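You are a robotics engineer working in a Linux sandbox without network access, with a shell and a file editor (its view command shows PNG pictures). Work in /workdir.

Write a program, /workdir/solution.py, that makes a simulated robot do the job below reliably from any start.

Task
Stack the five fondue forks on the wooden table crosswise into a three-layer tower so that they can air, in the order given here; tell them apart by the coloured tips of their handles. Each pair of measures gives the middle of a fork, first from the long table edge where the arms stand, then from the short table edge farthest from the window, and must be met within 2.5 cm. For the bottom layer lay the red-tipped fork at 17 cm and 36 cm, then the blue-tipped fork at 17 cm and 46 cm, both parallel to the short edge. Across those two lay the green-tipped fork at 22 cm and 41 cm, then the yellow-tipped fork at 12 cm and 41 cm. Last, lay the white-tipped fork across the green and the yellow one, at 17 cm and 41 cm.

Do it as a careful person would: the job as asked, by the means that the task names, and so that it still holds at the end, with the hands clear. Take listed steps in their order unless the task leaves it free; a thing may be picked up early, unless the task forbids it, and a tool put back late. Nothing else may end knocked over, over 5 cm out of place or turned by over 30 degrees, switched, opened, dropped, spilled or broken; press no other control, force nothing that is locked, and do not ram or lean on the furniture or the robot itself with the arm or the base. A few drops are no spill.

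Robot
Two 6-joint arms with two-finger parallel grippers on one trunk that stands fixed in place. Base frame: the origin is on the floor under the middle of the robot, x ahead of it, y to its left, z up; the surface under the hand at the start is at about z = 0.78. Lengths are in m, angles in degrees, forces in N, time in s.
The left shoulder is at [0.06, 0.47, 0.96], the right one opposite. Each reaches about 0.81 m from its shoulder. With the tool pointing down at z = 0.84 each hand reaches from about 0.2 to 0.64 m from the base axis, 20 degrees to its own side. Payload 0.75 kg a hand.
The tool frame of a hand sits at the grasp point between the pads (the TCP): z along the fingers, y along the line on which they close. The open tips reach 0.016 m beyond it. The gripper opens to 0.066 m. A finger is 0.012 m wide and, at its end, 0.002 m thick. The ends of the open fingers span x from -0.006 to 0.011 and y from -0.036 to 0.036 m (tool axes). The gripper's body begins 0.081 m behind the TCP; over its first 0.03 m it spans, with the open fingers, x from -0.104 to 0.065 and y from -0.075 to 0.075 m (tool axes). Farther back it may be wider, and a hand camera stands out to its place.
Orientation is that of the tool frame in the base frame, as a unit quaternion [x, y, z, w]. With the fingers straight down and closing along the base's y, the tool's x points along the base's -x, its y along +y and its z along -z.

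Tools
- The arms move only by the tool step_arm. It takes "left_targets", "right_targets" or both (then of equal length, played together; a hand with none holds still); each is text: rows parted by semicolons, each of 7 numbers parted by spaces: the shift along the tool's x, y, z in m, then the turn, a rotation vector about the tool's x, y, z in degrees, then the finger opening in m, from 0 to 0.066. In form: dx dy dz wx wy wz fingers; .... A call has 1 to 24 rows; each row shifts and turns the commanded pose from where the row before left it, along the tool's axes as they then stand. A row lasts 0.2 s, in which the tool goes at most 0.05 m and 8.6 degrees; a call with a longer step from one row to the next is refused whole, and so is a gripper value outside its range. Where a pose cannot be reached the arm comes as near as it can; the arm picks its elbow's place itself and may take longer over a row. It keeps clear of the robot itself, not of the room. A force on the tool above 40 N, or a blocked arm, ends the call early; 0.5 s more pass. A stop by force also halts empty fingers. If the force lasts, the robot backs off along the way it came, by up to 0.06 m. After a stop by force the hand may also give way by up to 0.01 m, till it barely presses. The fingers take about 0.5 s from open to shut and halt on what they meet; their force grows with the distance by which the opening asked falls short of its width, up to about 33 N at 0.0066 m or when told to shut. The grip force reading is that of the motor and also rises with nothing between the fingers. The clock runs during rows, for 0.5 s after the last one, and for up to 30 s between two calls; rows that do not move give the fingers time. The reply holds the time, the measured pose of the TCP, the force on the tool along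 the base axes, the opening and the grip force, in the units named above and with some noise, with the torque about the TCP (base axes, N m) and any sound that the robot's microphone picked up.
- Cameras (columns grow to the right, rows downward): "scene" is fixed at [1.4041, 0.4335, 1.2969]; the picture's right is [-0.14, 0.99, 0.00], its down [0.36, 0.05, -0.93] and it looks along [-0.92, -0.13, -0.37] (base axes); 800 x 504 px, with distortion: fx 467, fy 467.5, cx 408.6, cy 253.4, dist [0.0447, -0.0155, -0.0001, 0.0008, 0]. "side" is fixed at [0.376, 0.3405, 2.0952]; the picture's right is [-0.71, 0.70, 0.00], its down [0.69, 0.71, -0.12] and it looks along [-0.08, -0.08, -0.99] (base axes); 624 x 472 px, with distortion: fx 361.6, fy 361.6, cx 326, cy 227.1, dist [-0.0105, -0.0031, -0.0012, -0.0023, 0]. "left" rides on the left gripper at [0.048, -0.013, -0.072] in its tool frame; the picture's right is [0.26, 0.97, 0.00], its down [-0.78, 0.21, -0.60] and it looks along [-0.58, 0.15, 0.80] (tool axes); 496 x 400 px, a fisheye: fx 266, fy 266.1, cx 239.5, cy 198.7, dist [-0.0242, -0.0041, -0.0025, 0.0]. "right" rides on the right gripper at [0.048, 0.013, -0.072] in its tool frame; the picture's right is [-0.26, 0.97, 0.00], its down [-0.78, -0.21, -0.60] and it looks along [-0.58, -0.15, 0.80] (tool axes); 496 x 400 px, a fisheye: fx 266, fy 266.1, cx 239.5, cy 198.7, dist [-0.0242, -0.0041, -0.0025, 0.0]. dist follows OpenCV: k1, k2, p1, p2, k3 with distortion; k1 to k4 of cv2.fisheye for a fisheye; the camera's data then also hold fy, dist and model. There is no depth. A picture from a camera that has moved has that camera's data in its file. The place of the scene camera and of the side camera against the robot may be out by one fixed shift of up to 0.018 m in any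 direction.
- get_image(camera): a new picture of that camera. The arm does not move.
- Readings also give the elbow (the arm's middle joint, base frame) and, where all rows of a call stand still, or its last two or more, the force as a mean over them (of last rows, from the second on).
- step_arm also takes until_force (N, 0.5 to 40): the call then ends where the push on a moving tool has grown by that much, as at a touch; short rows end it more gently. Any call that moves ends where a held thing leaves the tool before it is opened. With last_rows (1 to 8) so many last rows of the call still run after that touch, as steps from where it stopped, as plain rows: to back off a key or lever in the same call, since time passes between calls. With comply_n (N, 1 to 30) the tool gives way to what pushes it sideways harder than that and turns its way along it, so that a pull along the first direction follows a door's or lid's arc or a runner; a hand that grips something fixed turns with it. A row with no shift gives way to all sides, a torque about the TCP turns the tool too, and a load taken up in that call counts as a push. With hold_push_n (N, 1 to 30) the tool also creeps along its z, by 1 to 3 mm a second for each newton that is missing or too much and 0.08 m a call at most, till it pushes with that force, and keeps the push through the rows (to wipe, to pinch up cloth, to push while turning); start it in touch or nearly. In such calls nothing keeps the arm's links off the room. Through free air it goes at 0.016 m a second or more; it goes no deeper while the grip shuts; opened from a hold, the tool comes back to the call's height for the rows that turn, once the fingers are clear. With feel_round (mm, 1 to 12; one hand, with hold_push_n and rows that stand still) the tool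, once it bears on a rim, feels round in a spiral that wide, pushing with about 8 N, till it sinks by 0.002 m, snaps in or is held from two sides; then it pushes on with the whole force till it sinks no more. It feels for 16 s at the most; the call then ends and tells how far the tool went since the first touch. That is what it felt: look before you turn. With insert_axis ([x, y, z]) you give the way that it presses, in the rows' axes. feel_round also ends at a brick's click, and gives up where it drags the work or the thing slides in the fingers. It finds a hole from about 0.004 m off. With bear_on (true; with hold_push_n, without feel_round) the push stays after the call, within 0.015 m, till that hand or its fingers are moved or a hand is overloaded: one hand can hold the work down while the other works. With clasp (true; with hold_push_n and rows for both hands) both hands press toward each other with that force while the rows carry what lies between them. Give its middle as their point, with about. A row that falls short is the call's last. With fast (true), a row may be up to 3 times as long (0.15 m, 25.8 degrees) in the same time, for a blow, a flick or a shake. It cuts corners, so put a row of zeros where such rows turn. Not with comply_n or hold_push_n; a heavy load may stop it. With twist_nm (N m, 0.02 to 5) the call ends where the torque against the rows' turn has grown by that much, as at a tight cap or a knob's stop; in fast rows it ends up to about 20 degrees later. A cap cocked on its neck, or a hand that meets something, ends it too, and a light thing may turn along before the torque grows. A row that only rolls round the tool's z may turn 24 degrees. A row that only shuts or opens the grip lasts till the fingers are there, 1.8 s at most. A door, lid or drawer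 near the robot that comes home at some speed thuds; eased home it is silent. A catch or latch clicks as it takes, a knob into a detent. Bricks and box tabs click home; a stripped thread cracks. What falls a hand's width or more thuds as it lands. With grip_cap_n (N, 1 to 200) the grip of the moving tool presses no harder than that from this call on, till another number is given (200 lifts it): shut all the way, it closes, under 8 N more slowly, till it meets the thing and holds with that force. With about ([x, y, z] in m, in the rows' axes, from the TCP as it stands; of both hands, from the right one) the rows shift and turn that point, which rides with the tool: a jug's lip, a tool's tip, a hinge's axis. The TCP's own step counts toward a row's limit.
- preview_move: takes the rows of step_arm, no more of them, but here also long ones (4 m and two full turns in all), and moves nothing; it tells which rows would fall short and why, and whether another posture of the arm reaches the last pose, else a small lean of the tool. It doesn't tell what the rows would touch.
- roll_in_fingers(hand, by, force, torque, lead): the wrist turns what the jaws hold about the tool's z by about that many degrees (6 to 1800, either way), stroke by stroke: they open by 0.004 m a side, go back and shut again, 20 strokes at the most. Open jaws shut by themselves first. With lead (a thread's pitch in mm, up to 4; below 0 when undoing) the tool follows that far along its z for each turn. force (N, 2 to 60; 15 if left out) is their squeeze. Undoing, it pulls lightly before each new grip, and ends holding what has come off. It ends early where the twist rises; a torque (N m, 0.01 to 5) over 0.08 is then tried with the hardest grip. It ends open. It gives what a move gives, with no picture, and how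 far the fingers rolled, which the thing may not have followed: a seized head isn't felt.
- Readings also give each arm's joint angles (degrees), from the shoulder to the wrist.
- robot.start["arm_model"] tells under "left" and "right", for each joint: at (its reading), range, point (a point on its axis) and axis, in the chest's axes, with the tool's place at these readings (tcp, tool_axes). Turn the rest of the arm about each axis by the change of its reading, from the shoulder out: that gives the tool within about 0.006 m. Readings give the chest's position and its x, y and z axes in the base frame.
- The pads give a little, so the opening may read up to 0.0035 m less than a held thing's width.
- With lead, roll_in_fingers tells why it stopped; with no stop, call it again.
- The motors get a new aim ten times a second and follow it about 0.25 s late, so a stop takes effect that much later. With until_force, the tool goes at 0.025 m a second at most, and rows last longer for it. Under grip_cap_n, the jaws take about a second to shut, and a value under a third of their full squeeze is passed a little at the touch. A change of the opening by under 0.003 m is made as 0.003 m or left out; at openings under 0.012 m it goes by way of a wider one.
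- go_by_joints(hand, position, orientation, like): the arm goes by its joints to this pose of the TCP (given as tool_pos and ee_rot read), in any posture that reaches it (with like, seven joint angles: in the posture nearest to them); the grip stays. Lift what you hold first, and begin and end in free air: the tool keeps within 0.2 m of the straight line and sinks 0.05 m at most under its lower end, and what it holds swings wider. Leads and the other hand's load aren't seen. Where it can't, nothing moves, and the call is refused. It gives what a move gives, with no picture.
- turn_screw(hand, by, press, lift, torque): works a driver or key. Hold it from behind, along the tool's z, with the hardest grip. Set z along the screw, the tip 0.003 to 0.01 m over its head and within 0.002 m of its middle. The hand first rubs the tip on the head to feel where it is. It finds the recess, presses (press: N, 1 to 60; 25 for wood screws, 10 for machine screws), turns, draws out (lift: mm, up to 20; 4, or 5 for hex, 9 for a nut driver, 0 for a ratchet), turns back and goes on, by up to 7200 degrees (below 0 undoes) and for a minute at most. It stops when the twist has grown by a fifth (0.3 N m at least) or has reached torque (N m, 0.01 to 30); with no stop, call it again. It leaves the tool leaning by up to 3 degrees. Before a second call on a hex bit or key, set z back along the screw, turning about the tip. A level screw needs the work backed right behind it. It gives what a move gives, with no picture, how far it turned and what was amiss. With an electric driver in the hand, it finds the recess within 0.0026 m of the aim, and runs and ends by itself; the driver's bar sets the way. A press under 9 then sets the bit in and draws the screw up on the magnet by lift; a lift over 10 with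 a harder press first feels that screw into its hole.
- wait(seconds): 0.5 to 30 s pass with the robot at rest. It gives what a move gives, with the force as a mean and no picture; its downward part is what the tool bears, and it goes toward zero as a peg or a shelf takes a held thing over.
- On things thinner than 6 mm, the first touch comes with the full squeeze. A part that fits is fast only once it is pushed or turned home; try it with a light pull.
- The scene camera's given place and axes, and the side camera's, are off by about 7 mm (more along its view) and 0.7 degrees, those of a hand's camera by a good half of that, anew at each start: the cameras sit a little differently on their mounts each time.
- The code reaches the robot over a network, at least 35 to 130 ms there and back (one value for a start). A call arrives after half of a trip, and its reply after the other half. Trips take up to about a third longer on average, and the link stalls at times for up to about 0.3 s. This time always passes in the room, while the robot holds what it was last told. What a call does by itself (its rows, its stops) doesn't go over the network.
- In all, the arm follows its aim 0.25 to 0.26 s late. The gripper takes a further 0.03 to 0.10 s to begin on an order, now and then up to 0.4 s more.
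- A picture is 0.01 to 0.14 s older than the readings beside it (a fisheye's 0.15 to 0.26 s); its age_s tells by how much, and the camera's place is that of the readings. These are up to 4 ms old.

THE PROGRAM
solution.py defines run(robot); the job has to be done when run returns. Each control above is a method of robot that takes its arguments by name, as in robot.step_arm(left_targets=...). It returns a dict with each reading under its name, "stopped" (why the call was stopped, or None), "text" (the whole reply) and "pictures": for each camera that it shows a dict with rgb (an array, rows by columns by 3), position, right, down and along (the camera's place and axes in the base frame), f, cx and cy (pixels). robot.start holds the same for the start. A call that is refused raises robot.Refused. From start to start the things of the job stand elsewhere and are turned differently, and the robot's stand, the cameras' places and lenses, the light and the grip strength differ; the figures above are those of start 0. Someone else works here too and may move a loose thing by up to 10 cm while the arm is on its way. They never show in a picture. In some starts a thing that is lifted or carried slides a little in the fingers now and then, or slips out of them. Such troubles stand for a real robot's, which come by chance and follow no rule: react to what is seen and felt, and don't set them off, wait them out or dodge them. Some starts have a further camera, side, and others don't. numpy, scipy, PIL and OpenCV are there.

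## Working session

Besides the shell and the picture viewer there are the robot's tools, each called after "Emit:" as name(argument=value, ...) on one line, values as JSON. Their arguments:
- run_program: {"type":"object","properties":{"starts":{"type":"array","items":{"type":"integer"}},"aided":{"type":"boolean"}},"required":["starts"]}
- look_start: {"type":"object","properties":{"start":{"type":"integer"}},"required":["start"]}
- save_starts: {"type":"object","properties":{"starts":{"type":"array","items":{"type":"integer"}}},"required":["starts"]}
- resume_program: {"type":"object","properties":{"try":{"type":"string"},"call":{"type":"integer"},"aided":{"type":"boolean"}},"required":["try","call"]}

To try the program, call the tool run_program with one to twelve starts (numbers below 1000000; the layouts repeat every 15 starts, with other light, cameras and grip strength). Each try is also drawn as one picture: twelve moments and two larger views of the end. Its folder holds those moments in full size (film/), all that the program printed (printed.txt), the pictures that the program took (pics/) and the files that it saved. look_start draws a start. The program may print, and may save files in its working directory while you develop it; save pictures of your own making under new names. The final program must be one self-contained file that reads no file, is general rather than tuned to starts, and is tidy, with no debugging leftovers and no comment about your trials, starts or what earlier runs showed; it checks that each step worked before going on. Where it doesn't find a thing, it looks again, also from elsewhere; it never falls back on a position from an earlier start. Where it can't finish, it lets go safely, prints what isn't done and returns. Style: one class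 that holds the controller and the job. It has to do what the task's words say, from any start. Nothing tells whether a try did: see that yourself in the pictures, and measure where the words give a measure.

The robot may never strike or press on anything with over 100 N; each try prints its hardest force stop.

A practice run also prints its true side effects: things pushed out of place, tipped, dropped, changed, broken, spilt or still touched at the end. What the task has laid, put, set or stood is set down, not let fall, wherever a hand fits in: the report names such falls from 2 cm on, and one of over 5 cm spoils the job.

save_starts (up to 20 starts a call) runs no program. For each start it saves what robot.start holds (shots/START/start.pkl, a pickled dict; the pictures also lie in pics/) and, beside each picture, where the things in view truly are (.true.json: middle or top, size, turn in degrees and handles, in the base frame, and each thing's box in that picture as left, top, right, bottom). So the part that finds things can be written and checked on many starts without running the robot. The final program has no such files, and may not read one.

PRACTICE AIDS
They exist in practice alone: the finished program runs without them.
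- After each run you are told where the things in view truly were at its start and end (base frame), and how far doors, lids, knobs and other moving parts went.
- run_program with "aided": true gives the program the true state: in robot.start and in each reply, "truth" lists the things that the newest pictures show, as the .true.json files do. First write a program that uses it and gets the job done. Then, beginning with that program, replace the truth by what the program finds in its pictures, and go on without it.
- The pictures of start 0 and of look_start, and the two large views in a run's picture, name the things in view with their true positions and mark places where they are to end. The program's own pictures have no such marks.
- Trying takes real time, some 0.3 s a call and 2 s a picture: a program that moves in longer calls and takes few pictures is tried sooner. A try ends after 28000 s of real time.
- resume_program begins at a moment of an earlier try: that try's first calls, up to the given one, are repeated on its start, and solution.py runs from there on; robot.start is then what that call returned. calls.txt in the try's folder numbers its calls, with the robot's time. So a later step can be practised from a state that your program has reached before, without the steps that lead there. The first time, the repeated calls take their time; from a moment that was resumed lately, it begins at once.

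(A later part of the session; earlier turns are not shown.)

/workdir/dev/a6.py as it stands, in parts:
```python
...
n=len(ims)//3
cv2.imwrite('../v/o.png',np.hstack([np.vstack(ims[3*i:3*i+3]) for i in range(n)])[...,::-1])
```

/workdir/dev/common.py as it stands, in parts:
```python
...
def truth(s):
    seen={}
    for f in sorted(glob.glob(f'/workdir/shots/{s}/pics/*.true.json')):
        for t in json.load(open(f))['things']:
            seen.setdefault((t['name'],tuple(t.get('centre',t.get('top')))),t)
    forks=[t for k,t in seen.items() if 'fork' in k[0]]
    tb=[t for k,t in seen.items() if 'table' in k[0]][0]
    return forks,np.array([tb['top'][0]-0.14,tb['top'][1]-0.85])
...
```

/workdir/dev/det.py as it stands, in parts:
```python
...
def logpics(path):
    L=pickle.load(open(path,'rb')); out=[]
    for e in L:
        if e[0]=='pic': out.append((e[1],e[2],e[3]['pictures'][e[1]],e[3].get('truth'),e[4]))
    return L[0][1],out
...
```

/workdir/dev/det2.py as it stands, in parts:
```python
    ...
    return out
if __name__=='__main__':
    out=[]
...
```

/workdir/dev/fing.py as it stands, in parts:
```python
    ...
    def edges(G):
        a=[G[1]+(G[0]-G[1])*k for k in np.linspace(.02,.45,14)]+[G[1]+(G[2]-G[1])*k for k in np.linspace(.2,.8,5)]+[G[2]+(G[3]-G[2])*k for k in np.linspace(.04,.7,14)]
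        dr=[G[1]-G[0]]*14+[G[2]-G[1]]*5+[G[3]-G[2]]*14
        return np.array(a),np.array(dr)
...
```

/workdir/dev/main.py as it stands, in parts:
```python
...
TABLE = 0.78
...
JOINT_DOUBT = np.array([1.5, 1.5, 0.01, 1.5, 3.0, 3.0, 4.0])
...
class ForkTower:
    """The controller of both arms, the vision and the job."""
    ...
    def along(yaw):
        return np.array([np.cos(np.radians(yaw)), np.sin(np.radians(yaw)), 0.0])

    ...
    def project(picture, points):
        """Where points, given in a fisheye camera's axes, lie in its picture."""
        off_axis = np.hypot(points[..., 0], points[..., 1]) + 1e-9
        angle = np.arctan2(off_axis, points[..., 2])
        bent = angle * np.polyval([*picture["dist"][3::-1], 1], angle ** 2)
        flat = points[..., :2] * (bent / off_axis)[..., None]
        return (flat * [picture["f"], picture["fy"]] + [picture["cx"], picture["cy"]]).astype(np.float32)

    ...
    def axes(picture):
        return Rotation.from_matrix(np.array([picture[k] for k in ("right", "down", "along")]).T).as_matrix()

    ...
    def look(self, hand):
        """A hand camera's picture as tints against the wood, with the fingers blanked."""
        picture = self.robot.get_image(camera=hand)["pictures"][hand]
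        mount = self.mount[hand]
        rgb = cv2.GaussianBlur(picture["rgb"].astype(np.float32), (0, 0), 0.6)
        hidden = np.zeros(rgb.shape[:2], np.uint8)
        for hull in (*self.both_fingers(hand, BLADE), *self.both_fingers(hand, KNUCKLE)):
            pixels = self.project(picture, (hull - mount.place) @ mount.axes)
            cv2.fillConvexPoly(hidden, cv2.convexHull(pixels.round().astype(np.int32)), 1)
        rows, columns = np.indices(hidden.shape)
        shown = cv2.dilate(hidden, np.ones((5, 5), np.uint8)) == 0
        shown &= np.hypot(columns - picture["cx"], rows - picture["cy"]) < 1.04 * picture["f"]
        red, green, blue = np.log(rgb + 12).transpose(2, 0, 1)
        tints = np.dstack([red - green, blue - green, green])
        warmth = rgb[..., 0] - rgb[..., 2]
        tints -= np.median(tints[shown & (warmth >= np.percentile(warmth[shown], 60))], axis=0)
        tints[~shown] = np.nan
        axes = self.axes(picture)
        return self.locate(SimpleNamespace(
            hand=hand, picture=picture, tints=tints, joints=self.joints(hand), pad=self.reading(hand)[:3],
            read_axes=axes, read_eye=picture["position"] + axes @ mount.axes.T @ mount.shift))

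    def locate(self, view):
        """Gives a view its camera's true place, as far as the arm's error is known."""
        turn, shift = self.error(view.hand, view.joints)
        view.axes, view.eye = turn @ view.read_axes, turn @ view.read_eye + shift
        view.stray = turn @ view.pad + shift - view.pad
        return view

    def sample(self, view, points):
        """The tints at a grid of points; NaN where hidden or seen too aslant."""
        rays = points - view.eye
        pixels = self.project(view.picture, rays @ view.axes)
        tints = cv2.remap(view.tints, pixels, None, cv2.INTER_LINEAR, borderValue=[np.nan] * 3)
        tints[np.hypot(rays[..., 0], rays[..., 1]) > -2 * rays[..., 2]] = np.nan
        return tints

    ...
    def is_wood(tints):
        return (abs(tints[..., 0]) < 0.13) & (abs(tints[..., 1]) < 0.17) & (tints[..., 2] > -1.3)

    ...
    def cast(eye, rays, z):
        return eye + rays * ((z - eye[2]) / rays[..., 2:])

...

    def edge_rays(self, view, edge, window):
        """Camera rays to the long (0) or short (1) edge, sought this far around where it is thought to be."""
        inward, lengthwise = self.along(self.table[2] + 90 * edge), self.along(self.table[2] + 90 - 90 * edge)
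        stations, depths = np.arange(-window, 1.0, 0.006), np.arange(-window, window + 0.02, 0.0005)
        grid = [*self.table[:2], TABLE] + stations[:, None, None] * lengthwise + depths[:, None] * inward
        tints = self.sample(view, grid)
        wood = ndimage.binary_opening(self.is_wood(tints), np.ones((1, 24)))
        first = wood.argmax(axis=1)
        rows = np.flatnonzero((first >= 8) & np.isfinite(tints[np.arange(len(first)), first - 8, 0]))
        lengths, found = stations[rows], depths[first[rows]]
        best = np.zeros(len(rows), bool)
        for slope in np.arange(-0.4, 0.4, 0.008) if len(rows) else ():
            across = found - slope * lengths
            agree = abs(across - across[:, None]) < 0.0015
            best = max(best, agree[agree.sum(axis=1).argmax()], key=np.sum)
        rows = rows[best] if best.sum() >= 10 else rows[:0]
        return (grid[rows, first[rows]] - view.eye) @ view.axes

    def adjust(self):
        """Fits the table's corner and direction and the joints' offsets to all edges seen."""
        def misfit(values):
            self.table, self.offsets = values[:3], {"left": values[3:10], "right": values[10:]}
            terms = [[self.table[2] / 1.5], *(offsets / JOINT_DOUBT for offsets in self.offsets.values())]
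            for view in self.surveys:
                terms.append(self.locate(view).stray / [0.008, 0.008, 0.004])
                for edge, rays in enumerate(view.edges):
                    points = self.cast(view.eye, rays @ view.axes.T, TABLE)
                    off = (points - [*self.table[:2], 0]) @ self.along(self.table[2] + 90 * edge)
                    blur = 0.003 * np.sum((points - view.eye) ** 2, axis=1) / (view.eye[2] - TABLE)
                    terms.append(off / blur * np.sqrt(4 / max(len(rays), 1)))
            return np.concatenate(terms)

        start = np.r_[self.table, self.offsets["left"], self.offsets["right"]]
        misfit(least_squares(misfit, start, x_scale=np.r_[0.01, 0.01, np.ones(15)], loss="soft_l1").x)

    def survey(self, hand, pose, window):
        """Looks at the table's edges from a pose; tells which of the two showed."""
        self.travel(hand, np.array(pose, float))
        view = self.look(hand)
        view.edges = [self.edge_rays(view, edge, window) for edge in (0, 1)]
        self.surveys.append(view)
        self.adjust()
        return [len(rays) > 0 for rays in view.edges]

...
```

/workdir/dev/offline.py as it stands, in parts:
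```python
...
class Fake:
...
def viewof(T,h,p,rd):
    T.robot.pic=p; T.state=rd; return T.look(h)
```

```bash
                place = self.on_table(from_long, from_short, TABLE + 0.13, yaw)
                roll = -10 if hand == "left" else 0
                unseen -= self.view_from(hand, [max(place.middle[0], 0.28), *place.middle[1:], place.yaw, roll, 5])
        for index, colour in enumerate(ORDER[:self.laid]):
            if colour in unseen:
                self.search(colour)
            if not self.near(self.forks[colour], self.goal(colour), 0.017, 9):
                self.laid = index
                return

    def advance(self):
        """Does one move towards the tower: lays the next fork, hands it over or clears its way."""
        due = ORDER[self.laid]
        colour = self.in_the_way(due) or due
        if colour not in self.forks:
            self.search(colour)
        target = self.goal(colour)
        route = self.route(self.forks[colour], target)
        final = colour == due and route.cost < 15
        if not final:
            route, target = self.free_place(colour, clear_of_tower=colour != due)
        try:
            if not self.take(colour, route):
                return
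            self.put(colour, route, target)
            self.laid += final
        except InterruptedError as stop:
            print(f"Stopped with the {colour}-tipped fork: {stop}")
            self.recover(colour)
        self.inspect()

    def run(self):
        try:
            self.measure_table()
            for _ in range(30):
                self.advance()
                if self.laid == len(ORDER):
                    print("The tower stands.")
                    break
            else:
                raise RuntimeError("too many moves failed")
        except (RuntimeError, InterruptedError, self.robot.Refused) as reason:
            print(f"Not done ({reason}); not laid: {', '.join(ORDER[self.laid:])}.")
        self.travel(self.hand, PARK[self.hand])


def run(robot):
    ForkTower(robot).run()
EOF
cat > tail.py <<'EOF'


# ---- development only
import pickle as _pickle, time as _time
class _Proxy:
    def __init__(s, robot):
        s.r = robot; s.start = robot.start; s.Refused = robot.Refused; s.log = [('start', robot.start)]; s.stack = []
    def __getattr__(s, name):
        def call(**kw):
            r = getattr(s.r, name)(**kw)
            s.log.append((name, list(s.stack), kw, r)); return r
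        return call
def _wrap(name):
    f = getattr(ForkTower, name)
    def g(self, *a, **k):
        px = self.robot; px.stack.append(name)
        px.log.append(('enter', list(px.stack), [x for x in a if isinstance(x, (str, float, int, np.ndarray, list, tuple))]))
        try:
            r = f(self, *a, **k)
            px.log.append(('leave', list(px.stack), None if name == 'look' else r, dict(table=np.array(self.table), offsets=dict(self.offsets), forks=dict(self.forks), laid=self.laid, pose={h: self.pose(h) for h in SHOULDER}, command=dict(self.command))))
            if name in ('put', 'fingers', 'lower') and 'truth' in px.start and _EXTRA:
                px.log.append(('truth', list(px.stack), px.r.get_image(camera=self.hand)['truth']))
            return r
        finally:
            px.stack.pop()
    setattr(ForkTower, name, g)
for _n in 'measure_table survey take put lower settle rise inspect search recover free_place in_hand note advance fingers drive release travel'.split(): _wrap(_n)
_EXTRA = True
def run(robot):
    px = _Proxy(robot)
    try:
        ForkTower(px).run()
    finally:
        _pickle.dump(px.log, open('log.pkl', 'wb'))
EOF
cat > offline.py <<'EOF'
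import numpy as np, pickle, sys, importlib
sys.path.insert(0,'/workdir/dev')
import main as M
from types import SimpleNamespace as NS
class Fake:
    Refused=KeyError
    def __init__(s,start): s.start=start
    def get_image(s,camera): return {'pictures':{camera:s.pic}}
def viewof(T,h,p,rd):
    T.robot.pic=p; T.state=rd; return T.look(h)
EOF
cat > t1.py <<'EOF'
from offline import *
from det2 import logpics, truth, calib
import time
for s in(0,3,5,6):
    st,P=logpics(f'../runs/004_start{s}/log.pkl'); F,c=truth(s)
    t0=time.time();T=M.ForkTower(Fake(st)); print('init',round(time.time()-t0,1),[(T.mount[h].shift*1000-calib(st['pictures'][h],st,h)[0]*1000).round(1) for h in('left','right')])
    use=[('right','site1 1.00'),('right','site1 0.83'),('right','site0 0.83'),('right','site4 1.00'),('right','site4 0.83'),('left','site0 1.00'),('left','site3 1.00'),('left','site3 0.83')]
    for k,(hh,tg) in enumerate(use):
        h,tag,p,tr,rd=[x for x in P if x[0]==hh and x[1]==tg][0]
        t0=time.time();v=viewof(T,h,p,rd); v.edges=[T.edge_rays(v,e,0.2 if k==0 else 0.05) for e in(0,1)]; T.surveys.append(v); T.adjust()
        print(s,h,tag,[len(e) for e in v.edges],((T.table[:2]-c)*1000).round(1),T.table[2].round(2),T.offsets[h].round(1),(v.stray*1000).round(1),round(time.time()-t0,1))
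    N=dict(zip(['red','blue','white','green','yellow'],sorted([t for t in F if t['yaw']==0],key=lambda t:t['centre'][1])+sorted([t for t in F if t['yaw']!=0],key=lambda t:t['centre'][0])))
    for h,tag,p,tr,rd in P:
        if tag[4] not in '013': continue
        t0=time.time();v=viewof(T,h,p,rd); o=[]
        for col,hd in T.handles(v).items():
            f=T.fork_at(hd,0.785)
            o.append('%s %.1f '%(col,hd.doubt)+('None' if f is None else '(%.0f %.0f %.1f)'%(*(f.middle-N[col]['centre'])[:2]*1000,f.yaw-N[col]['yaw'])))
        print('   ',h,tag,*o,round(time.time()-t0,1))
EOF
python t1.py
```

```text
init 0.4 [array([ 0., -0.,  0.]), array([ 0., -0.,  0.])]
0 right site1 1.00 [19, 66] [9.1 3.4] -0.11 [ 0.7  0.1 -0.  -0.  -2.   0.2 -0.8] [-0.  -2.7 -0.1] 0.1
0 right site1 0.83 [0, 38] [10.8  3.2] -0.0 [ 0.8  0.  -0.   0.1 -2.1 -0.1 -0.9] [ 0.1 -0.8 -0.2] 0.0
0 right site0 0.83 [0, 43] [-5.4  7. ] -1.0 [ 1.   0.5 -0.  -0.7 -1.8  2.2  0. ] [-3.8 -1.2  0.2] 0.1
0 right site4 1.00 [55, 0] [-17.2   2.1] -0.07 [ 0.8  0.1 -0.  -0.5 -1.7  3.4 -1. ] [-6.2 -8.8  2.4] 0.1
0 right site4 0.83 [0, 0] [-17.    2.2] -0.1 [ 0.7  0.3  0.  -0.7 -1.7  3.6 -1. ] [-5.3 -7.7  1.6] 0.1
0 left site0 1.00 [27, 0] [-16.9   1.4] -0.4 [-0.3  0.1  0.  -0.   1.7  1.5  2. ] [-6.8  0.6 -0.3] 0.1
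0 left site3 1.00 [18, 0] [-17.7  -2.9] -2.17 [ -1.5   1.   -0.   14.6   1.6 -17.6  -0.8] [  0.8   8.2 -81.6] 0.2
0 left site3 0.83 [0, 0] [-18.   -6.7] -3.57 [ -1.5  -2.   -0.   15.4   0.6 -20.4  -0.8] [-10.7  25.8 -46.6] 0.1
    left site0 1.00 0.3
    left site0 0.91 0.3
    left site0 0.83 0.1
    left site1 1.00 red 0.3 (38 -42 -0.3) blue 0.4 (46 -55 0.2) white 0.6 (48 -100 2.3) 0.3
    left site1 0.91 red 0.3 (23 -30 -0.1) blue 0.4 (34 -46 1.4) 0.3
    left site1 0.83 red 0.6 (14 -31 1.0) 0.1
    left site3 1.00 red 1.0 (43 -10 -1.2) blue 0.1 (51 -21 -0.9) 0.3
    left site3 0.91 red 0.5 (31 1 -1.2) blue 0.2 (42 -12 0.1) 0.3
    left site3 0.83 0.1
    right site0 1.00 yellow 0.3 (-6 -30 -4.9) green 0.3 (-3 -22 -3.7) 0.3
    right site0 0.91 green 0.2 (-0 -23 -4.1) yellow 0.1 (-6 -31 -4.9) 0.3
    right site0 0.83 green 0.3 (0 -25 -4.1) yellow 0.5 (-9 -32 -4.5) 0.3
    right site1 1.00 green 0.6 (-2 -20 -3.7) yellow 0.6 (-7 -28 -3.6) 0.3
    right site1 0.91 green 0.6 (-2 -20 -2.4) yellow 0.4 (-4 -30 -4.6) 0.3
    right site1 0.83 green 0.2 (-2 -22 -2.1) yellow 0.4 (-4 -32 -4.9) 0.3
    right site3 1.00 green 0.9 (-6 -21 -3.3) 0.3
    right site3 0.91 0.3
    right site3 0.83 0.2
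init 0.4 [array([ 0., -0., -0.]), array([-0.,  0.,  0.])]
3 right site1 1.00 [18, 67] [  2.3 -10. ] 0.45 [-1.1  0.  -0.   0.   2.6 -0.1  4.7] [0.1 2.2 0. ] 0.1
3 right site1 0.83 [11, 38] [ 9.5 -4. ] 0.48 [-1.7 -0.6  0.   0.8  3.9 -1.5  3.9] [ 1.4 -0.1  0.8] 0.1
3 right site0 0.83 [0, 45] [0.5 8.1] -2.59 [-1.3 -1.   0.   1.1  3.9 -1.1  7.2] [-1.7  3.9  1.1] 0.1
3 right site4 1.00 [69, 0] [-12.1   2. ] -0.88 [-1.6 -1.8  0.   0.7  4.   1.   5.4] [-4.4 -5.4 12.6] 0.1
3 right site4 0.83 [15, 0] [-13.3   2.4] -0.97 [-1.6 -1.7  0.   0.8  4.   1.   5.5] [-2.3 -4.1 11.6] 0.1
3 left site0 1.00 [27, 0] [-13.5   2.2] -1.06 [-0.2  0.  -0.  -0.   0.5  0.3  2.3] [-0.7  0.4 -0.1] 0.1
3 left site3 1.00 [10, 0] [-13.1   2.6] -0.88 [-0.8 -0.1  0.   0.   2.1 -0.4  1.7] [-0.2 -2.1  0.7] 0.1
3 left site3 0.83 [23, 0] [-12.    1.6] -1.03 [ 0.6 -0.6 -0.   0.4 -0.1 -0.3  3.2] [-3.6 -3.1  2.5] 0.1
    left site0 1.00 white 0.4 (-0 -3 -1.2) blue 0.3 (-2 -4 -1.4) 0.3
    left site0 0.91 white 0.4 (-2 -2 -1.1) blue 0.3 (-4 -4 -1.8) 0.3
    left site0 0.83 blue 0.5 (-5 -4 -2.1) 0.3
    left site1 1.00 red 0.4 (-4 -4 -1.1) white 0.3 (2 -3 -0.6) blue 0.2 (0 -4 -0.8) 0.3
    left site1 0.91 red 0.2 (-5 -4 -1.2) white 0.1 (1 -2 -0.4) blue 0.2 (-1 -3 -0.9) 0.3
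    left site1 0.83 red 0.1 (-5 -3 -1.4) blue 0.3 (-1 -2 -0.8) 0.3
    left site3 1.00 red 0.3 (-6 -3 -1.2) blue 0.2 (-1 -3 -0.8) white 0.3 (1 -3 -1.1) 0.3
    left site3 0.91 red 0.4 (-9 -3 -1.3) white 0.2 (-1 0 0.9) blue 0.2 (-2 -3 -1.0) 0.3
    left site3 0.83 red 0.5 (-7 -3 -1.2) 0.3
    right site0 1.00 green 0.2 (-8 -5 -1.3) yellow 0.3 (-9 -7 -1.7) 0.3
    right site0 0.91 green 0.4 (-4 -5 -1.7) yellow 0.1 (-5 -8 -2.1) 0.3
    right site0 0.83 green 0.7 (-1 -6 -1.8) yellow 0.3 (-2 -8 -1.8) 0.3
    right site1 1.00 green 0.5 (-5 -2 -1.2) yellow 0.7 (-4 -5 -1.4) 0.3
    right site1 0.91 green 0.5 (-2 -2 -1.3) yellow 0.5 (0 -5 -1.6) 0.3
    right site1 0.83 green 0.5 (0 -2 -0.3) 0.3
    right site3 1.00 0.3
    right site3 0.91 0.3
    right site3 0.83 0.3
init 0.4 [array([-0., -0.,  0.]), array([-0., -0., -0.])]
5 right site1 1.00 [20, 59] [-6.3 -6.3] 0.11 [ 0.9  0.1  0.  -0.1 -2.8  0.6  0.8] [-0.2 -4.7 -0.2] 0.1
5 right site1 0.83 [0, 48] [-0.9 -3.6] 0.23 [ 1.  -0.  -0.   0.2 -2.7 -0.4  0.6] [ 0.4 -1.3 -0.5] 0.1
5 right site0 0.83 [0, 39] [-4.3  3.8] -1.48 [ 1.3 -0.3 -0.   0.3 -2.7 -0.2  2.7] [-0.9 -0.4  0.1] 0.1
5 right site4 1.00 [55, 0] [-13.5  -0.9] -0.69 [ 1.1 -0.6 -0.   0.5 -2.5  0.7  1.7] [-3.3 -3.5  2.9] 0.1
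5 right site4 0.83 [18, 0] [-9.1 -2.3] -0.55 [ 1.2 -1.5 -0.   1.8 -2.8 -0.6  1.7] [-3.8 -3.5  4.6] 0.1
5 left site0 1.00 [34, 0] [-9.1 -2.2] -0.51 [ 0.3 -0.   0.   0.  -0.3  0.  -3.6] [-0.6 -0.3  0. ] 0.2
5 left site3 1.00 [10, 0] [-9.1 -2.4] -0.59 [-0.4 -0.2  0.   0.2  0.9 -0.6 -4.8] [ 0.1 -1.1 -0. ] 0.1
5 left site3 0.83 [26, 0] [-8.8 -2.9] -0.75 [ 0.3 -0.3  0.   0.4 -0.2 -0.4 -4.4] [-1.5 -0.5  0.6] 0.1
    left site0 1.00 blue 0.1 (-0 8 -1.6) white 0.5 (3 10 -1.7) 0.3
    left site0 0.91 blue 0.2 (-1 5 -2.1) 0.3
    left site0 0.83 blue 0.5 (-1 3 -2.3) 0.3
    left site1 1.00 red 0.2 (-0 12 -1.5) blue 0.2 (4 14 -0.7) 0.3
    left site1 0.91 red 0.4 (1 11 -2.2) blue 0.1 (6 15 -0.4) 0.3
    left site1 0.83 0.2
    left site3 1.00 red 0.9 (-7 8 -1.8) blue 0.2 (-0 9 -1.0) 0.3
    left site3 0.91 red 0.2 (-5 4 -3.4) 0.3
    left site3 0.83 0.2
    right site0 1.00 green 0.3 (-10 -5 -0.9) yellow 0.2 (-10 -8 -1.1) 0.3
    right site0 0.91 green 0.7 (-9 -7 -1.2) yellow 0.5 (-9 -9 -1.3) 0.3
    right site0 0.83 yellow 0.4 (-8 -14 -0.9) 0.3
    right site1 1.00 green 0.4 (-7 -6 -1.3) yellow 0.7 (-6 -8 -1.1) 0.3
    right site1 0.91 yellow 0.8 (-6 -9 -0.8) 0.3
    right site1 0.83 yellow 0.3 (-4 -9 -1.6) 0.3
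    right site3 1.00 yellow 0.7 (-8 -14 -1.2) 0.3
    right site3 0.91 yellow 0.6 (-8 -16 -1.1) 0.3
    right site3 0.83 0.3
init 0.4 [array([0., 0., 0.]), array([-0.,  0., -0.])]
6 right site1 1.00 [31, 61] [ 8.4 -1.1] 0.27 [-0.6 -0.  -0.   0.   1.4 -0.2  2.1] [0.1 1.4 0.1] 0.1
6 right site1 0.83 [0, 44] [9.4 0.2] 0.29 [-0.7 -0.1  0.   0.1  1.7 -0.4  1.9] [ 0.6  0.2 -0. ] 0.0
6 right site0 0.83 [0, 50] [8.3 6.4] -0.96 [-0.5 -0.4 -0.   0.3  1.7 -0.5  3.4] [-0.1  2.   0.7] 0.1
6 right site4 1.00 [25, 0] [-3.7  0.5] 0.09 [-0.8 -0.8 -0.   0.4  1.9  0.8  2.2] [-2.5 -4.   5.2] 0.1
6 right site4 0.83 [17, 0] [-3.6  0.7] 0.1 [-0.8 -0.7 -0.   0.3  1.9  0.8  2.1] [-1.5 -3.1  4.7] 0.1
6 left site0 1.00 [29, 0] [-3.6  0.5] -0.01 [-0.2  0.1 -0.  -0.   0.7  0.7  1.2] [-2.7  0.5 -0.1] 0.1
6 left site3 1.00 [31, 0] [-3.2  0.7] 0.2 [ 0.4  0.4 -0.  -0.6  0.2  2.   1.2] [-5.6  0.8  0.7] 0.1
6 left site3 0.83 [19, 0] [-3.   0.2] -0.05 [ 0.8 -0.1 -0.  -0.2 -0.5  1.6  1.3] [-6.3  0.1  1.4] 0.1
    left site0 1.00 white 0.3 (-3 10 -1.0) 0.3
    left site0 0.91 white 0.0 (-5 8 -1.3) 0.3
    left site0 0.83 0.3
    left site1 1.00 red 0.3 (-8 8 -0.9) blue 0.3 (-4 9 -0.4) 0.3
    left site1 0.91 red 0.3 (-7 7 -0.8) blue 0.3 (-4 9 -0.1) 0.3
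    left site1 0.83 0.3
    left site3 1.00 red 0.6 (-7 7 -1.1) blue 0.3 (-3 8 -1.0) 0.3
    left site3 0.91 red 0.2 (-8 5 -1.3) blue 0.2 (-4 5 -1.3) 0.3
    left site3 0.83 blue 0.8 (-5 3 -1.6) red 0.7 (-9 2 -2.1) 0.3
    right site0 1.00 green 0.4 (-7 -2 -0.9) yellow 0.5 (-9 -4 -0.1) 0.3
    right site0 0.91 green 0.4 (-4 -3 -1.0) yellow 0.2 (-7 -5 -0.3) 0.3
    right site0 0.83 yellow 0.3 (-9 -5 0.4) 0.3
    right site1 1.00 green 0.7 (-2 1 -0.7) yellow 0.7 (-2 -2 0.1) 0.3
    right site1 0.91 yellow 0.8 (-2 -2 0.7) green 0.5 (-0 -0 -0.9) 0.3
    right site1 0.83 0.3
    right site3 1.00 0.3
    right site3 0.91 0.3
    right site3 0.83 0.3
```

```bash
cd /workdir/dev; cat > t2.py <<'EOF'
from offline import *
from det2 import logpics, truth, calib
import cv2
def draw(T,v,scale=1.0):
    im=v.picture['rgb'].copy(); w=T.is_wood(v.tints)
    im[~w]=(im[~w]*0.6+np.array([0,0,90])).astype(np.uint8)
    for e,col in zip(v.edges,((255,0,0),(0,255,0))):
        for u in T.project(v.picture,e): cv2.circle(im,tuple(int(round(k)) for k in u),1,col,-1)
    return cv2.resize(im,None,fx=scale,fy=scale,interpolation=cv2.INTER_AREA)
if __name__=='__main__':
  rows=[]
  for s in(0,5):
    st,P=logpics(f'../runs/004_start{s}/log.pkl'); F,c=truth(s)
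    T=M.ForkTower(Fake(st)); ims=[]
    use=[('right','site1 1.00'),('right','site1 0.83'),('right','site0 0.83'),('right','site4 1.00'),('right','site4 0.83'),('left','site0 1.00'),('left','site3 1.00'),('left','site3 0.83')]
    for k,(hh,tg) in enumerate(use):
        h,tag,p,tr,rd=[x for x in P if x[0]==hh and x[1]==tg][0]
        v=viewof(T,h,p,rd); v.edges=[T.edge_rays(v,e,0.2 if k==0 else 0.05) for e in(0,1)]; T.surveys.append(v); T.adjust(); ims.append(draw(T,v,0.9))
    rows+=[np.hstack(ims[:4]),np.hstack(ims[4:])]
  cv2.imwrite('../v/o.png',np.vstack(rows)[...,::-1])
EOF
python t2.py
```

```text
(no output)
```

View /workdir/v/o.png

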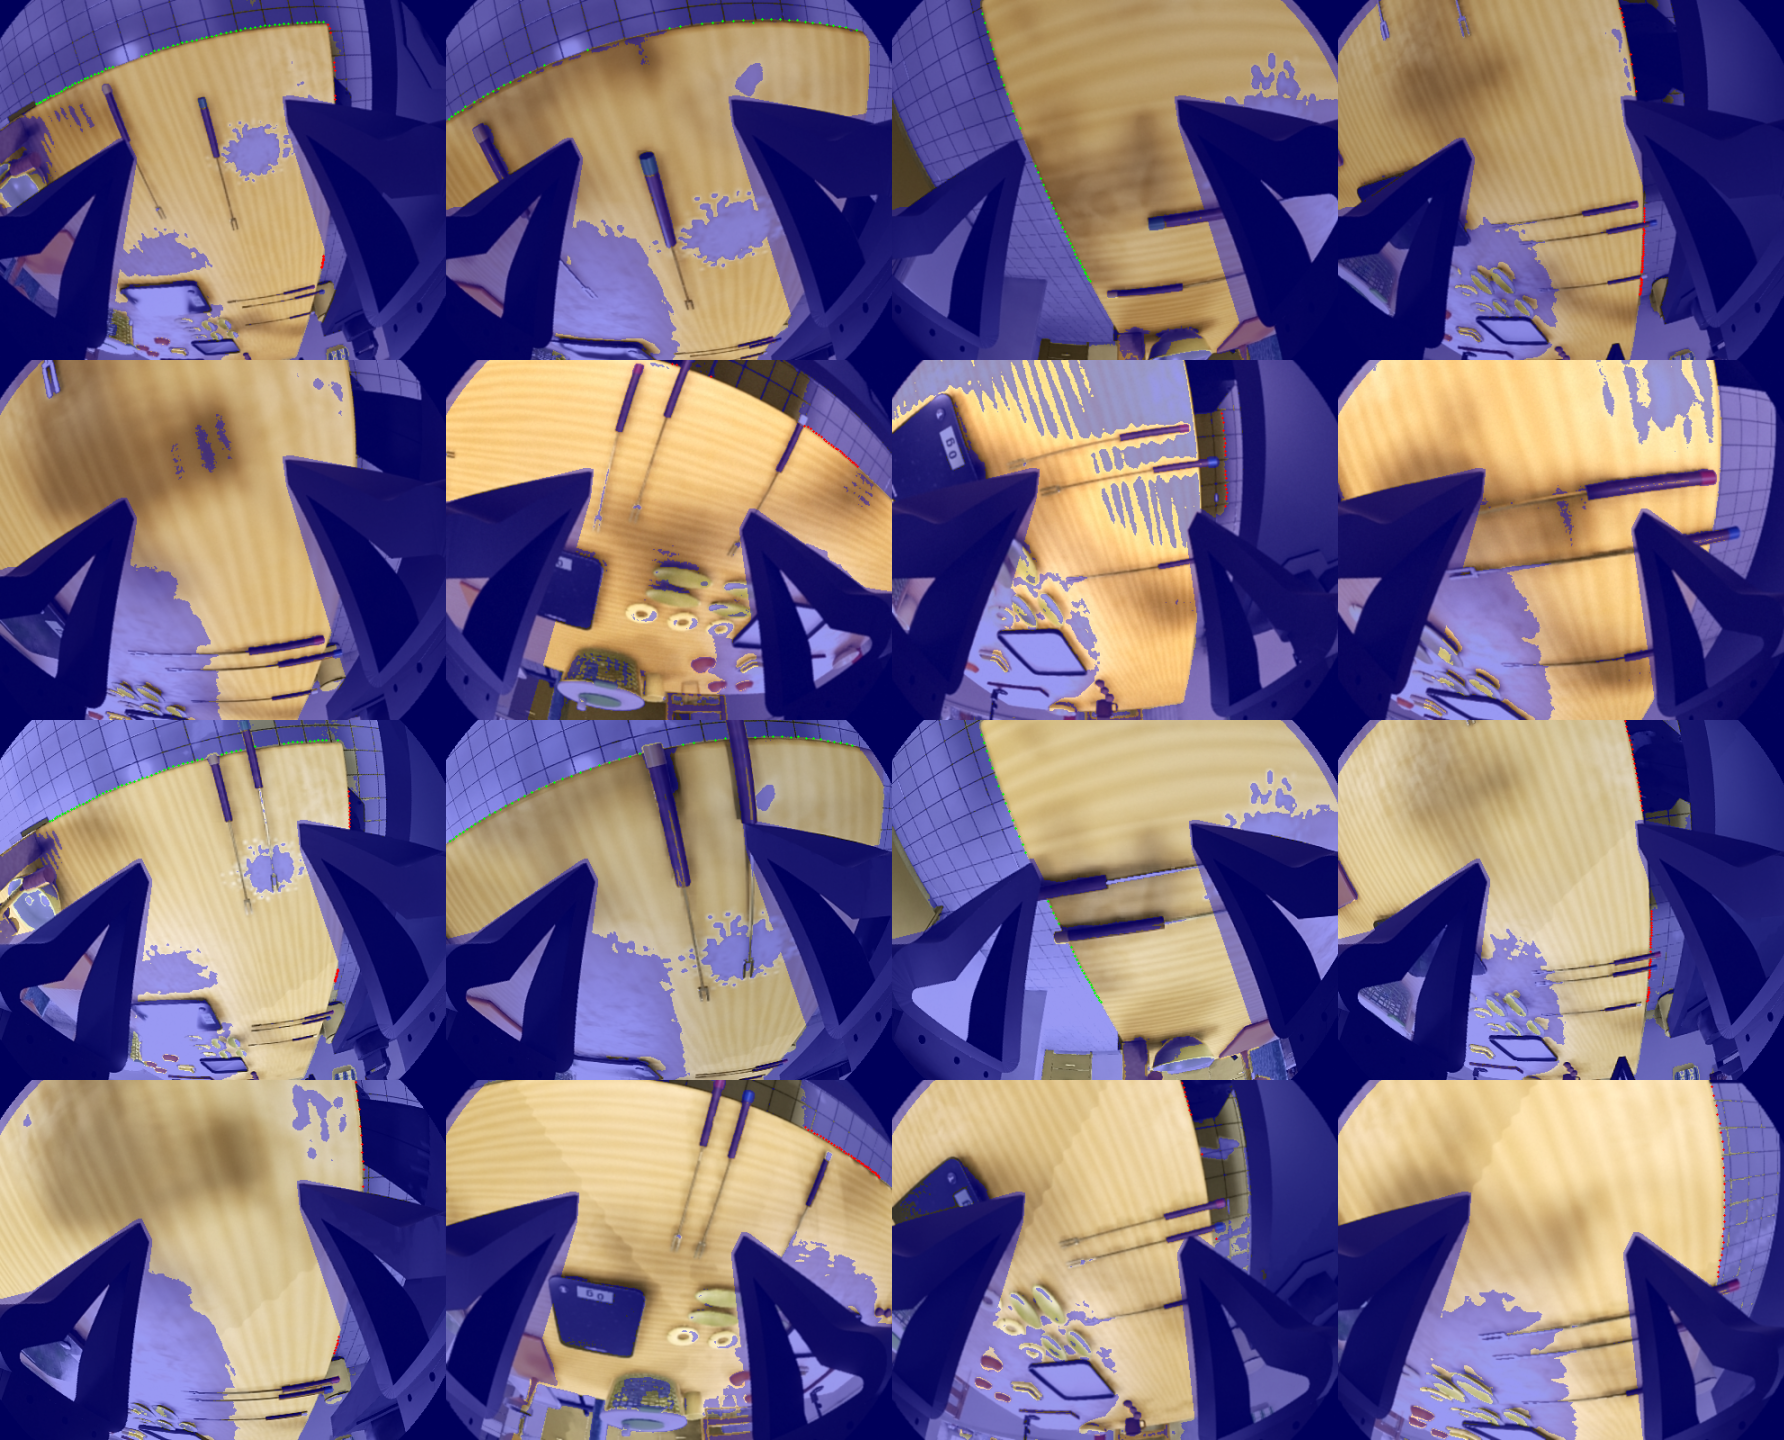

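```bash
cd /workdir/dev; python - <<'EOF'
s=open('main.py').read()
s=s.replace('''        red, green, blue = np.log(rgb + 12).transpose(2, 0, 1)
        tints = np.dstack([red - green, blue - green, green])
        warmth = rgb[..., 0] - rgb[..., 2]
        tints -= np.median(tints[shown & (warmth >= np.percentile(warmth[shown], 60))], axis=0)
        tints[~shown] = np.nan
''','''        red, green, blue = np.log(rgb + 12).transpose(2, 0, 1)
        warmth = rgb[..., 0] - rgb[..., 2]
        tints = np.dstack([red - green, blue - green, green, warmth])
        wood = np.median(tints[shown & (warmth >= np.percentile(warmth[shown], 60))], axis=0)
        tints[..., :3] -= wood[:3]
        tints[..., 3] /= wood[3]
        tints[~shown] = np.nan
''')
s=s.replace('borderValue=[np.nan] * 3','borderValue=[np.nan] * 4')
a=s.index('    def edge_rays'); b=s.index('    def survey(')
s=s[:a]+'''    def edge_rays(self, view, edge, window):
        """Camera rays to the long (0) or short (1) edge, sought this far around where it is thought to be."""
        inward, lengthwise = self.along(self.table[2] + 90 * edge), self.along(self.table[2] + 90 - 90 * edge)
        stations, depths = np.arange(-window, 1.0, 0.004), np.arange(-window, window, 0.0005)
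        grid = [*self.table[:2], TABLE] + stations[:, None, None] * lengthwise + depths[:, None] * inward
        warmth = self.sample(view, grid)[..., 3]
        outside, inside = np.fmax.accumulate(warmth, axis=1)[:, :-16], warmth[:, 16:]
        steps = np.nan_to_num((warmth[:, 11:-5] - warmth[:, 5:-11]) * ((inside > 0.4) & (outside < 0.6 * inside)))
        rows = np.flatnonzero(steps.max(axis=1) > 0.2)
        columns = steps[rows].argmax(axis=1) + 8
        best = np.zeros(len(rows), bool)
        for slope in np.arange(-0.4, 0.4, 0.006) if len(rows) else ():
            across = depths[columns] - slope * stations[rows]
            agree = abs(across - across[:, None]) < 0.0015
            best = max(best, agree[agree.sum(axis=1).argmax()], key=np.sum)
        best &= best.sum() >= 10
        return (grid[rows[best], columns[best]] - view.eye) @ view.axes

    def edge_misfit(self, view, edge):
        """How far a view's edge points lie from the table's edge, against what a picture can tell."""
        points = self.cast(view.eye, view.edges[edge] @ view.axes.T, TABLE)
        off = (points - [*self.table[:2], 0]) @ self.along(self.table[2] + 90 * edge)
        blur = 0.004 * np.sum((points - view.eye) ** 2, axis=1) / (view.eye[2] - TABLE)
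        return off / blur / np.sqrt(max(len(points), 1))

    def adjust(self):
        """Fits the table's corner and direction and the joints' offsets to the edges seen, less any false one."""
        def misfit(values):
            self.table, self.offsets = values[:3], {"left": values[3:10], "right": values[10:]}
            terms = [[self.table[2] / 1.5], *(offsets / JOINT_DOUBT for offsets in self.offsets.values())]
            for view in self.surveys:
                terms.append(self.locate(view).stray / [0.008, 0.008, 0.004])
                terms += [self.edge_misfit(view, edge) for edge in (0, 1)]
            return np.concatenate(terms)

        start = np.r_[self.table, self.offsets["left"], self.offsets["right"]]
        misfit(least_squares(misfit, start, x_scale=np.r_[0.01, 0.01, np.ones(15)]).x)
        worst, view, edge = max(((np.linalg.norm(self.edge_misfit(view, edge)), view, edge)
                                 for view in self.surveys for edge in (0, 1)), key=lambda entry: entry[0])
        if worst > 5:
            view.edges[edge] = np.zeros((0, 3))
            self.adjust()

'''+s[b:]
open('main.py','w').write(s)
EOF
sed -i 's/w=T.is_wood(v.tints)/w=v.tints[...,3]>0.4/' t2.py; python t1.py | grep -v "^    "; python t2.py
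```

```text
init 0.4 [array([ 0., -0.,  0.]), array([ 0., -0.,  0.])]
0 right site1 1.00 [47, 139] [10.9  9.6] -0.15 [ 0.5  0.   0.  -0.  -1.2  0.1 -1.1] [ 0.  -1.4 -0. ] 0.1
0 right site1 0.83 [14, 80] [12.1  4.1] -0.12 [ 0.9  0.   0.  -0.  -2.3  0.1 -0.7] [-0.1 -0.8 -0. ] 0.0
0 right site0 0.83 [0, 71] [6.6 6.6] -0.73 [ 1.1  0.1  0.  -0.2 -2.3  0.9 -0.1] [-1.9 -1.2  0.3] 0.1
0 right site4 1.00 [104, 0] [-3.8  0.4] 0.62 [ 0.9 -0.1  0.  -0.1 -2.3  2.2 -1.5] [-3.5 -6.8  2.3] 0.1
0 right site4 0.83 [22, 0] [-1.9  0.6] 0.62 [ 0.9 -0.1  0.  -0.1 -2.4  1.9 -1.4] [-3.3 -5.3  1.7] 0.1
0 left site0 1.00 [82, 0] [-2.   0.1] 0.41 [-0.4  0.1 -0.  -0.   1.4  1.1  2.7] [-4.4  0.6 -0.2] 0.1
0 left site3 1.00 [50, 0] [-2.1 -0.1] 0.34 [-0.6  0.1 -0.  -0.   1.7  0.8  2.4] [-2.8  1.  -0.3] 0.1
0 left site3 0.83 [34, 0] [-1.2 -1.4] -0.02 [ 0.4 -0.5  0.   0.5  0.1  0.3  2.8] [-4.7  0.3  1.3] 0.1
init 0.4 [array([ 0., -0., -0.]), array([-0.,  0.,  0.])]
3 right site1 1.00 [44, 120] [  2.6 -14.9] 0.64 [-0.7 -0.   0.   0.   1.3 -0.1  4.6] [0.2 0.3 0. ] 0.1
3 right site1 0.83 [18, 67] [ 9.1 -3.1] 0.61 [-1.5 -0.5 -0.   0.7  3.5 -1.3  3.6] [1.3 0.4 0.7] 0.0
3 right site0 0.83 [11, 67] [-0.1  4.9] -1.18 [-1.2 -0.7  0.   0.5  3.6 -0.3  5.6] [-0.8  3.6  1.9] 0.1
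3 right site4 1.00 [145, 0] [-1.1  1.9] -0.57 [-1.3 -0.8 -0.   0.7  3.5 -0.3  4.9] [-1.9 -0.9  3.8] 0.1
3 right site4 0.83 [22, 0] [-1.2  1.9] -0.5 [-1.4 -0.7 -0.   0.7  3.5 -0.2  4.8] [-0.7 -1.3  2.9] 0.1
3 left site0 1.00 [81, 0] [-1.5  1.9] -0.52 [-0.3 -0.   0.   0.   0.1 -0.2  2.8] [1.4 0.3 0. ] 0.1
3 left site3 1.00 [57, 0] [-1.3  2. ] -0.45 [-0.1  0.   0.  -0.1  0.1 -0.1  2.9] [ 0.7 -0.2  0.3] 0.1
3 left site3 0.83 [41, 0] [-1.2  1.9] -0.49 [ 0.1 -0.1 -0.   0.  -0.2 -0.1  3.1] [ 0.2 -0.3  0.4] 0.1
init 0.5 [array([-0., -0.,  0.]), array([-0., -0., -0.])]
5 right site1 1.00 [54, 144] [-7.8  3.6] 0.0 [ 0.5  0.1  0.  -0.  -1.4  0.3  0. ] [-0.1 -2.1 -0.1] 0.1
5 right site1 0.83 [13, 76] [ 0.8 -2.5] 0.02 [ 1.1 -0.3  0.   0.3 -3.  -0.5  0.7] [ 0.6 -1.1  0.5] 0.1
5 right site0 0.83 [0, 62] [-2.9  2.2] -0.97 [ 1.3 -0.4 -0.   0.3 -2.9 -0.2  1.9] [-0.6 -0.8  0.6] 0.1
5 right site4 1.00 [115, 0] [-7.3 -0.9] -0.45 [ 1.2 -0.4 -0.   0.4 -2.8  0.3  1.2] [-1.7 -2.1  2. ] 0.1
5 right site4 0.83 [31, 0] [-5.  -0.8] -0.51 [ 1.2 -0.5 -0.   0.6 -3.  -0.1  1.3] [-1.7 -1.1  1.8] 0.1
5 left site0 1.00 [100, 0] [-4.8 -0.7] -0.44 [ 0.3 -0.   0.   0.  -0.4 -0.  -3.5] [-0.6 -0.5  0. ] 0.1
5 left site3 1.00 [55, 0] [-4.9 -0.8] -0.5 [ 0.2 -0.  -0.   0.1 -0.3 -0.2 -3.7] [-0.1 -0.2 -0.1] 0.1
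5 left site3 0.83 [41, 0] [-4.7 -1. ] -0.57 [ 0.3 -0.2 -0.   0.2 -0.6 -0.3 -3.7] [-0.8 -0.5  0.2] 0.1
init 0.4 [array([0., 0., 0.]), array([-0.,  0., -0.])]
6 right site1 1.00 [48, 144] [ 9.1 -3.9] 0.31 [-0.4 -0.   0.   0.   0.7 -0.1  2.2] [0.1 0.2 0. ] 0.1
6 right site1 0.83 [0, 85] [8.8 1.1] 0.27 [-0.6 -0.  -0.   0.1  1.5 -0.2  1.7] [ 0.4  0.3 -0. ] 0.0
6 right site0 0.83 [0, 77] [8.3 4.3] -0.36 [-0.5 -0.2  0.   0.2  1.5 -0.3  2.4] [-0.   1.4  0.4] 0.1
6 right site4 1.00 [40, 0] [2.1 1.7] 0.12 [-0.7 -0.1 -0.   0.   1.6  0.4  1.9] [-0.9 -1.5  1.1] 0.1
6 right site4 0.83 [27, 0] [2.3 1.7] 0.13 [-0.7 -0.1 -0.  -0.   1.6  0.4  1.9] [-0.4 -1.3  0.8] 0.1
6 left site0 1.00 [57, 0] [2.3 1.7] 0.05 [-0.2  0.  -0.  -0.   0.5  0.4  1.4] [-1.3  0.4 -0.1] 0.1
6 left site3 1.00 [55, 0] [2.8 1.6] 0.13 [-0.1  0.1  0.  -0.2  0.6  0.8  0.9] [-2.5  0.3  0.2] 0.1
6 left site3 0.83 [36, 0] [3.3 1.3] 0.04 [ 0.2 -0.  -0.  -0.1  0.   0.9  1. ] [-2.9  0.5  0.6] 0.1
```

View /workdir/v/o.png

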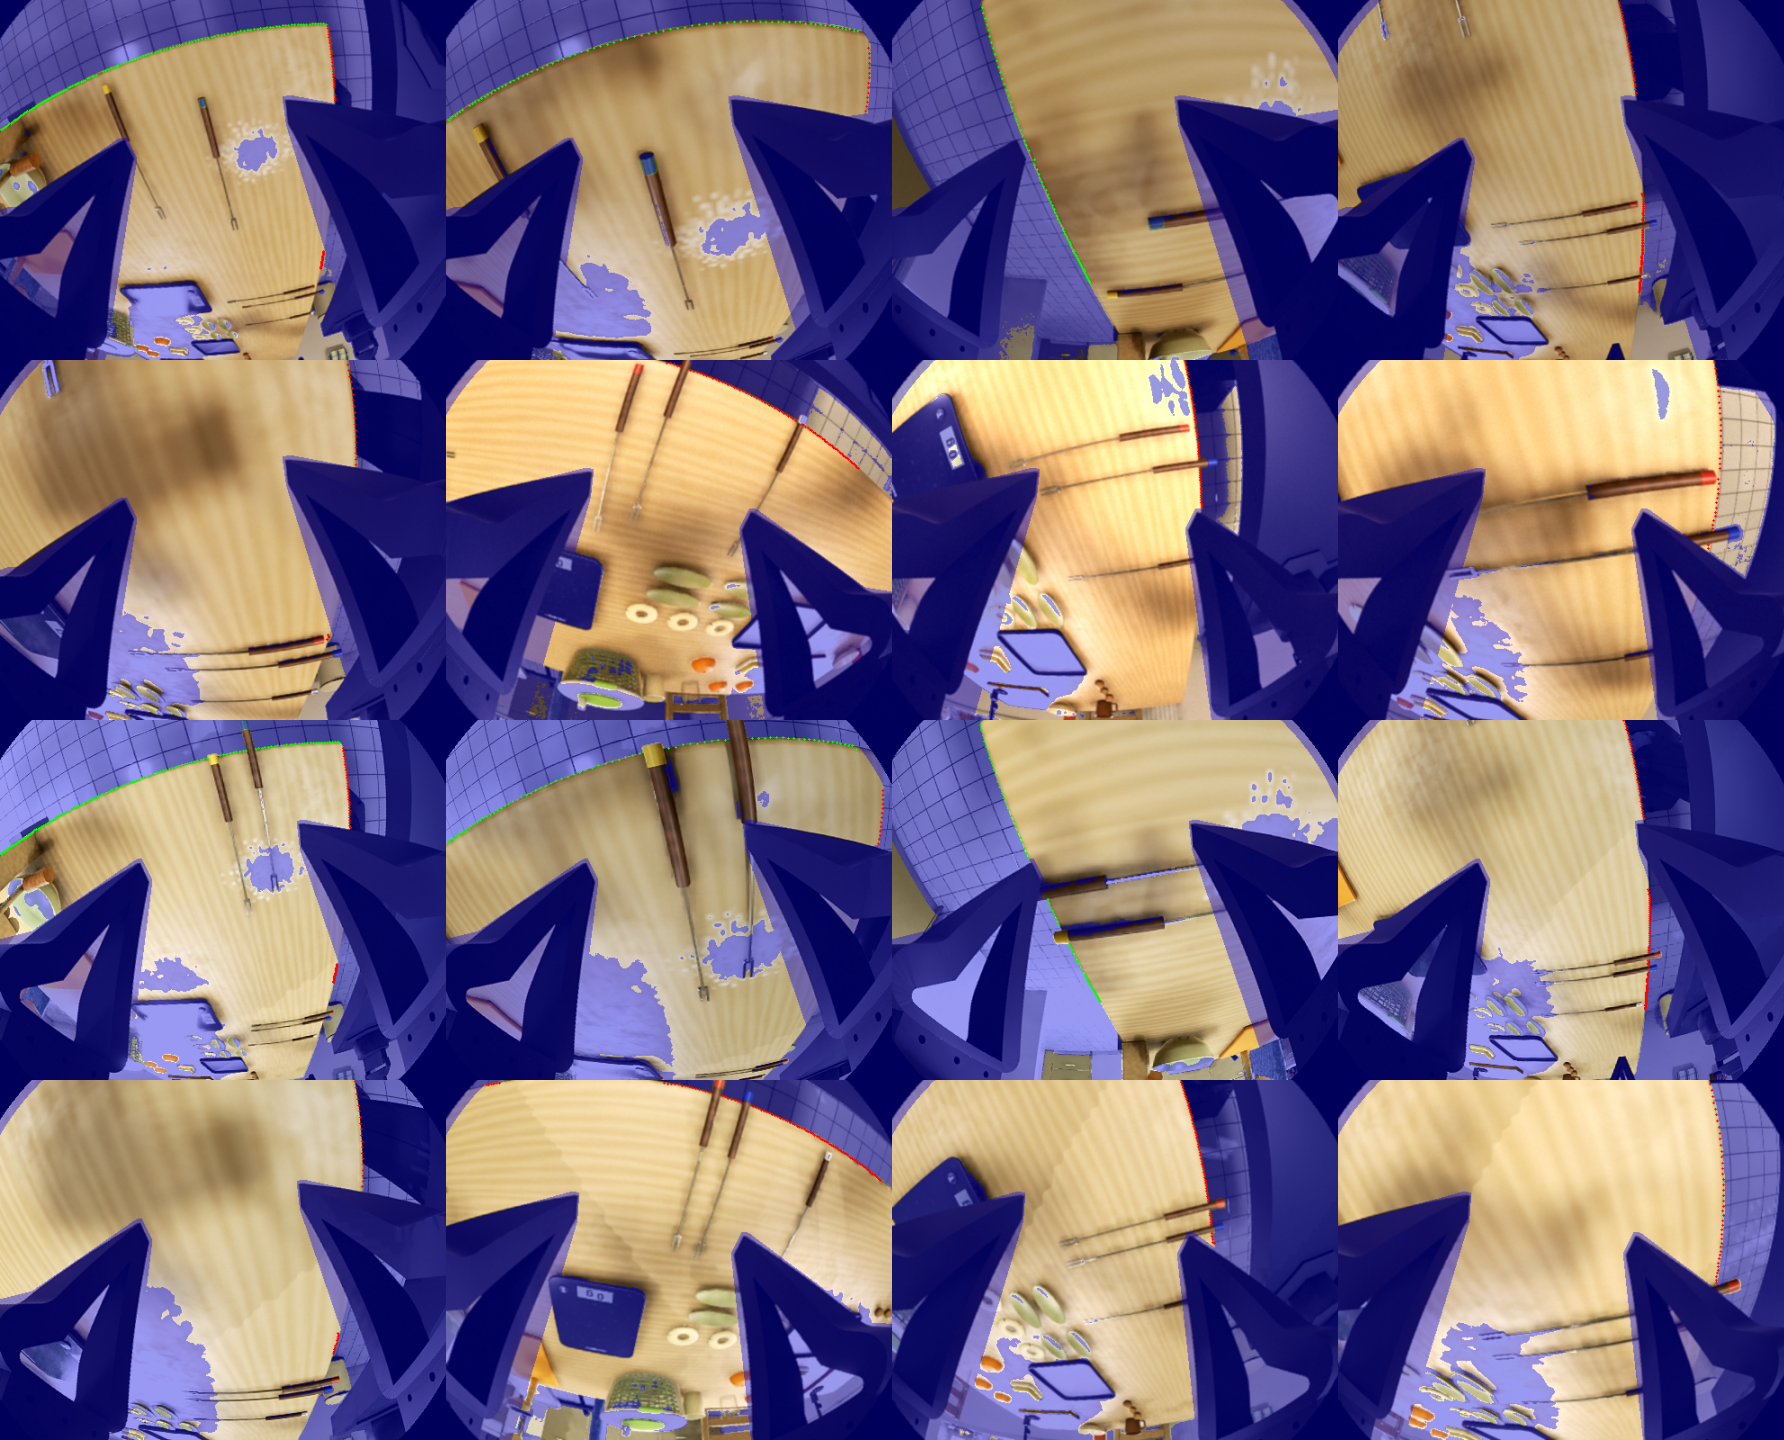

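```bash
cd /workdir/dev; cat main.py tail.py > ../solution.py; python -c "import ast;ast.parse(open('../solution.py').read())"
```

```text
(no output)
```

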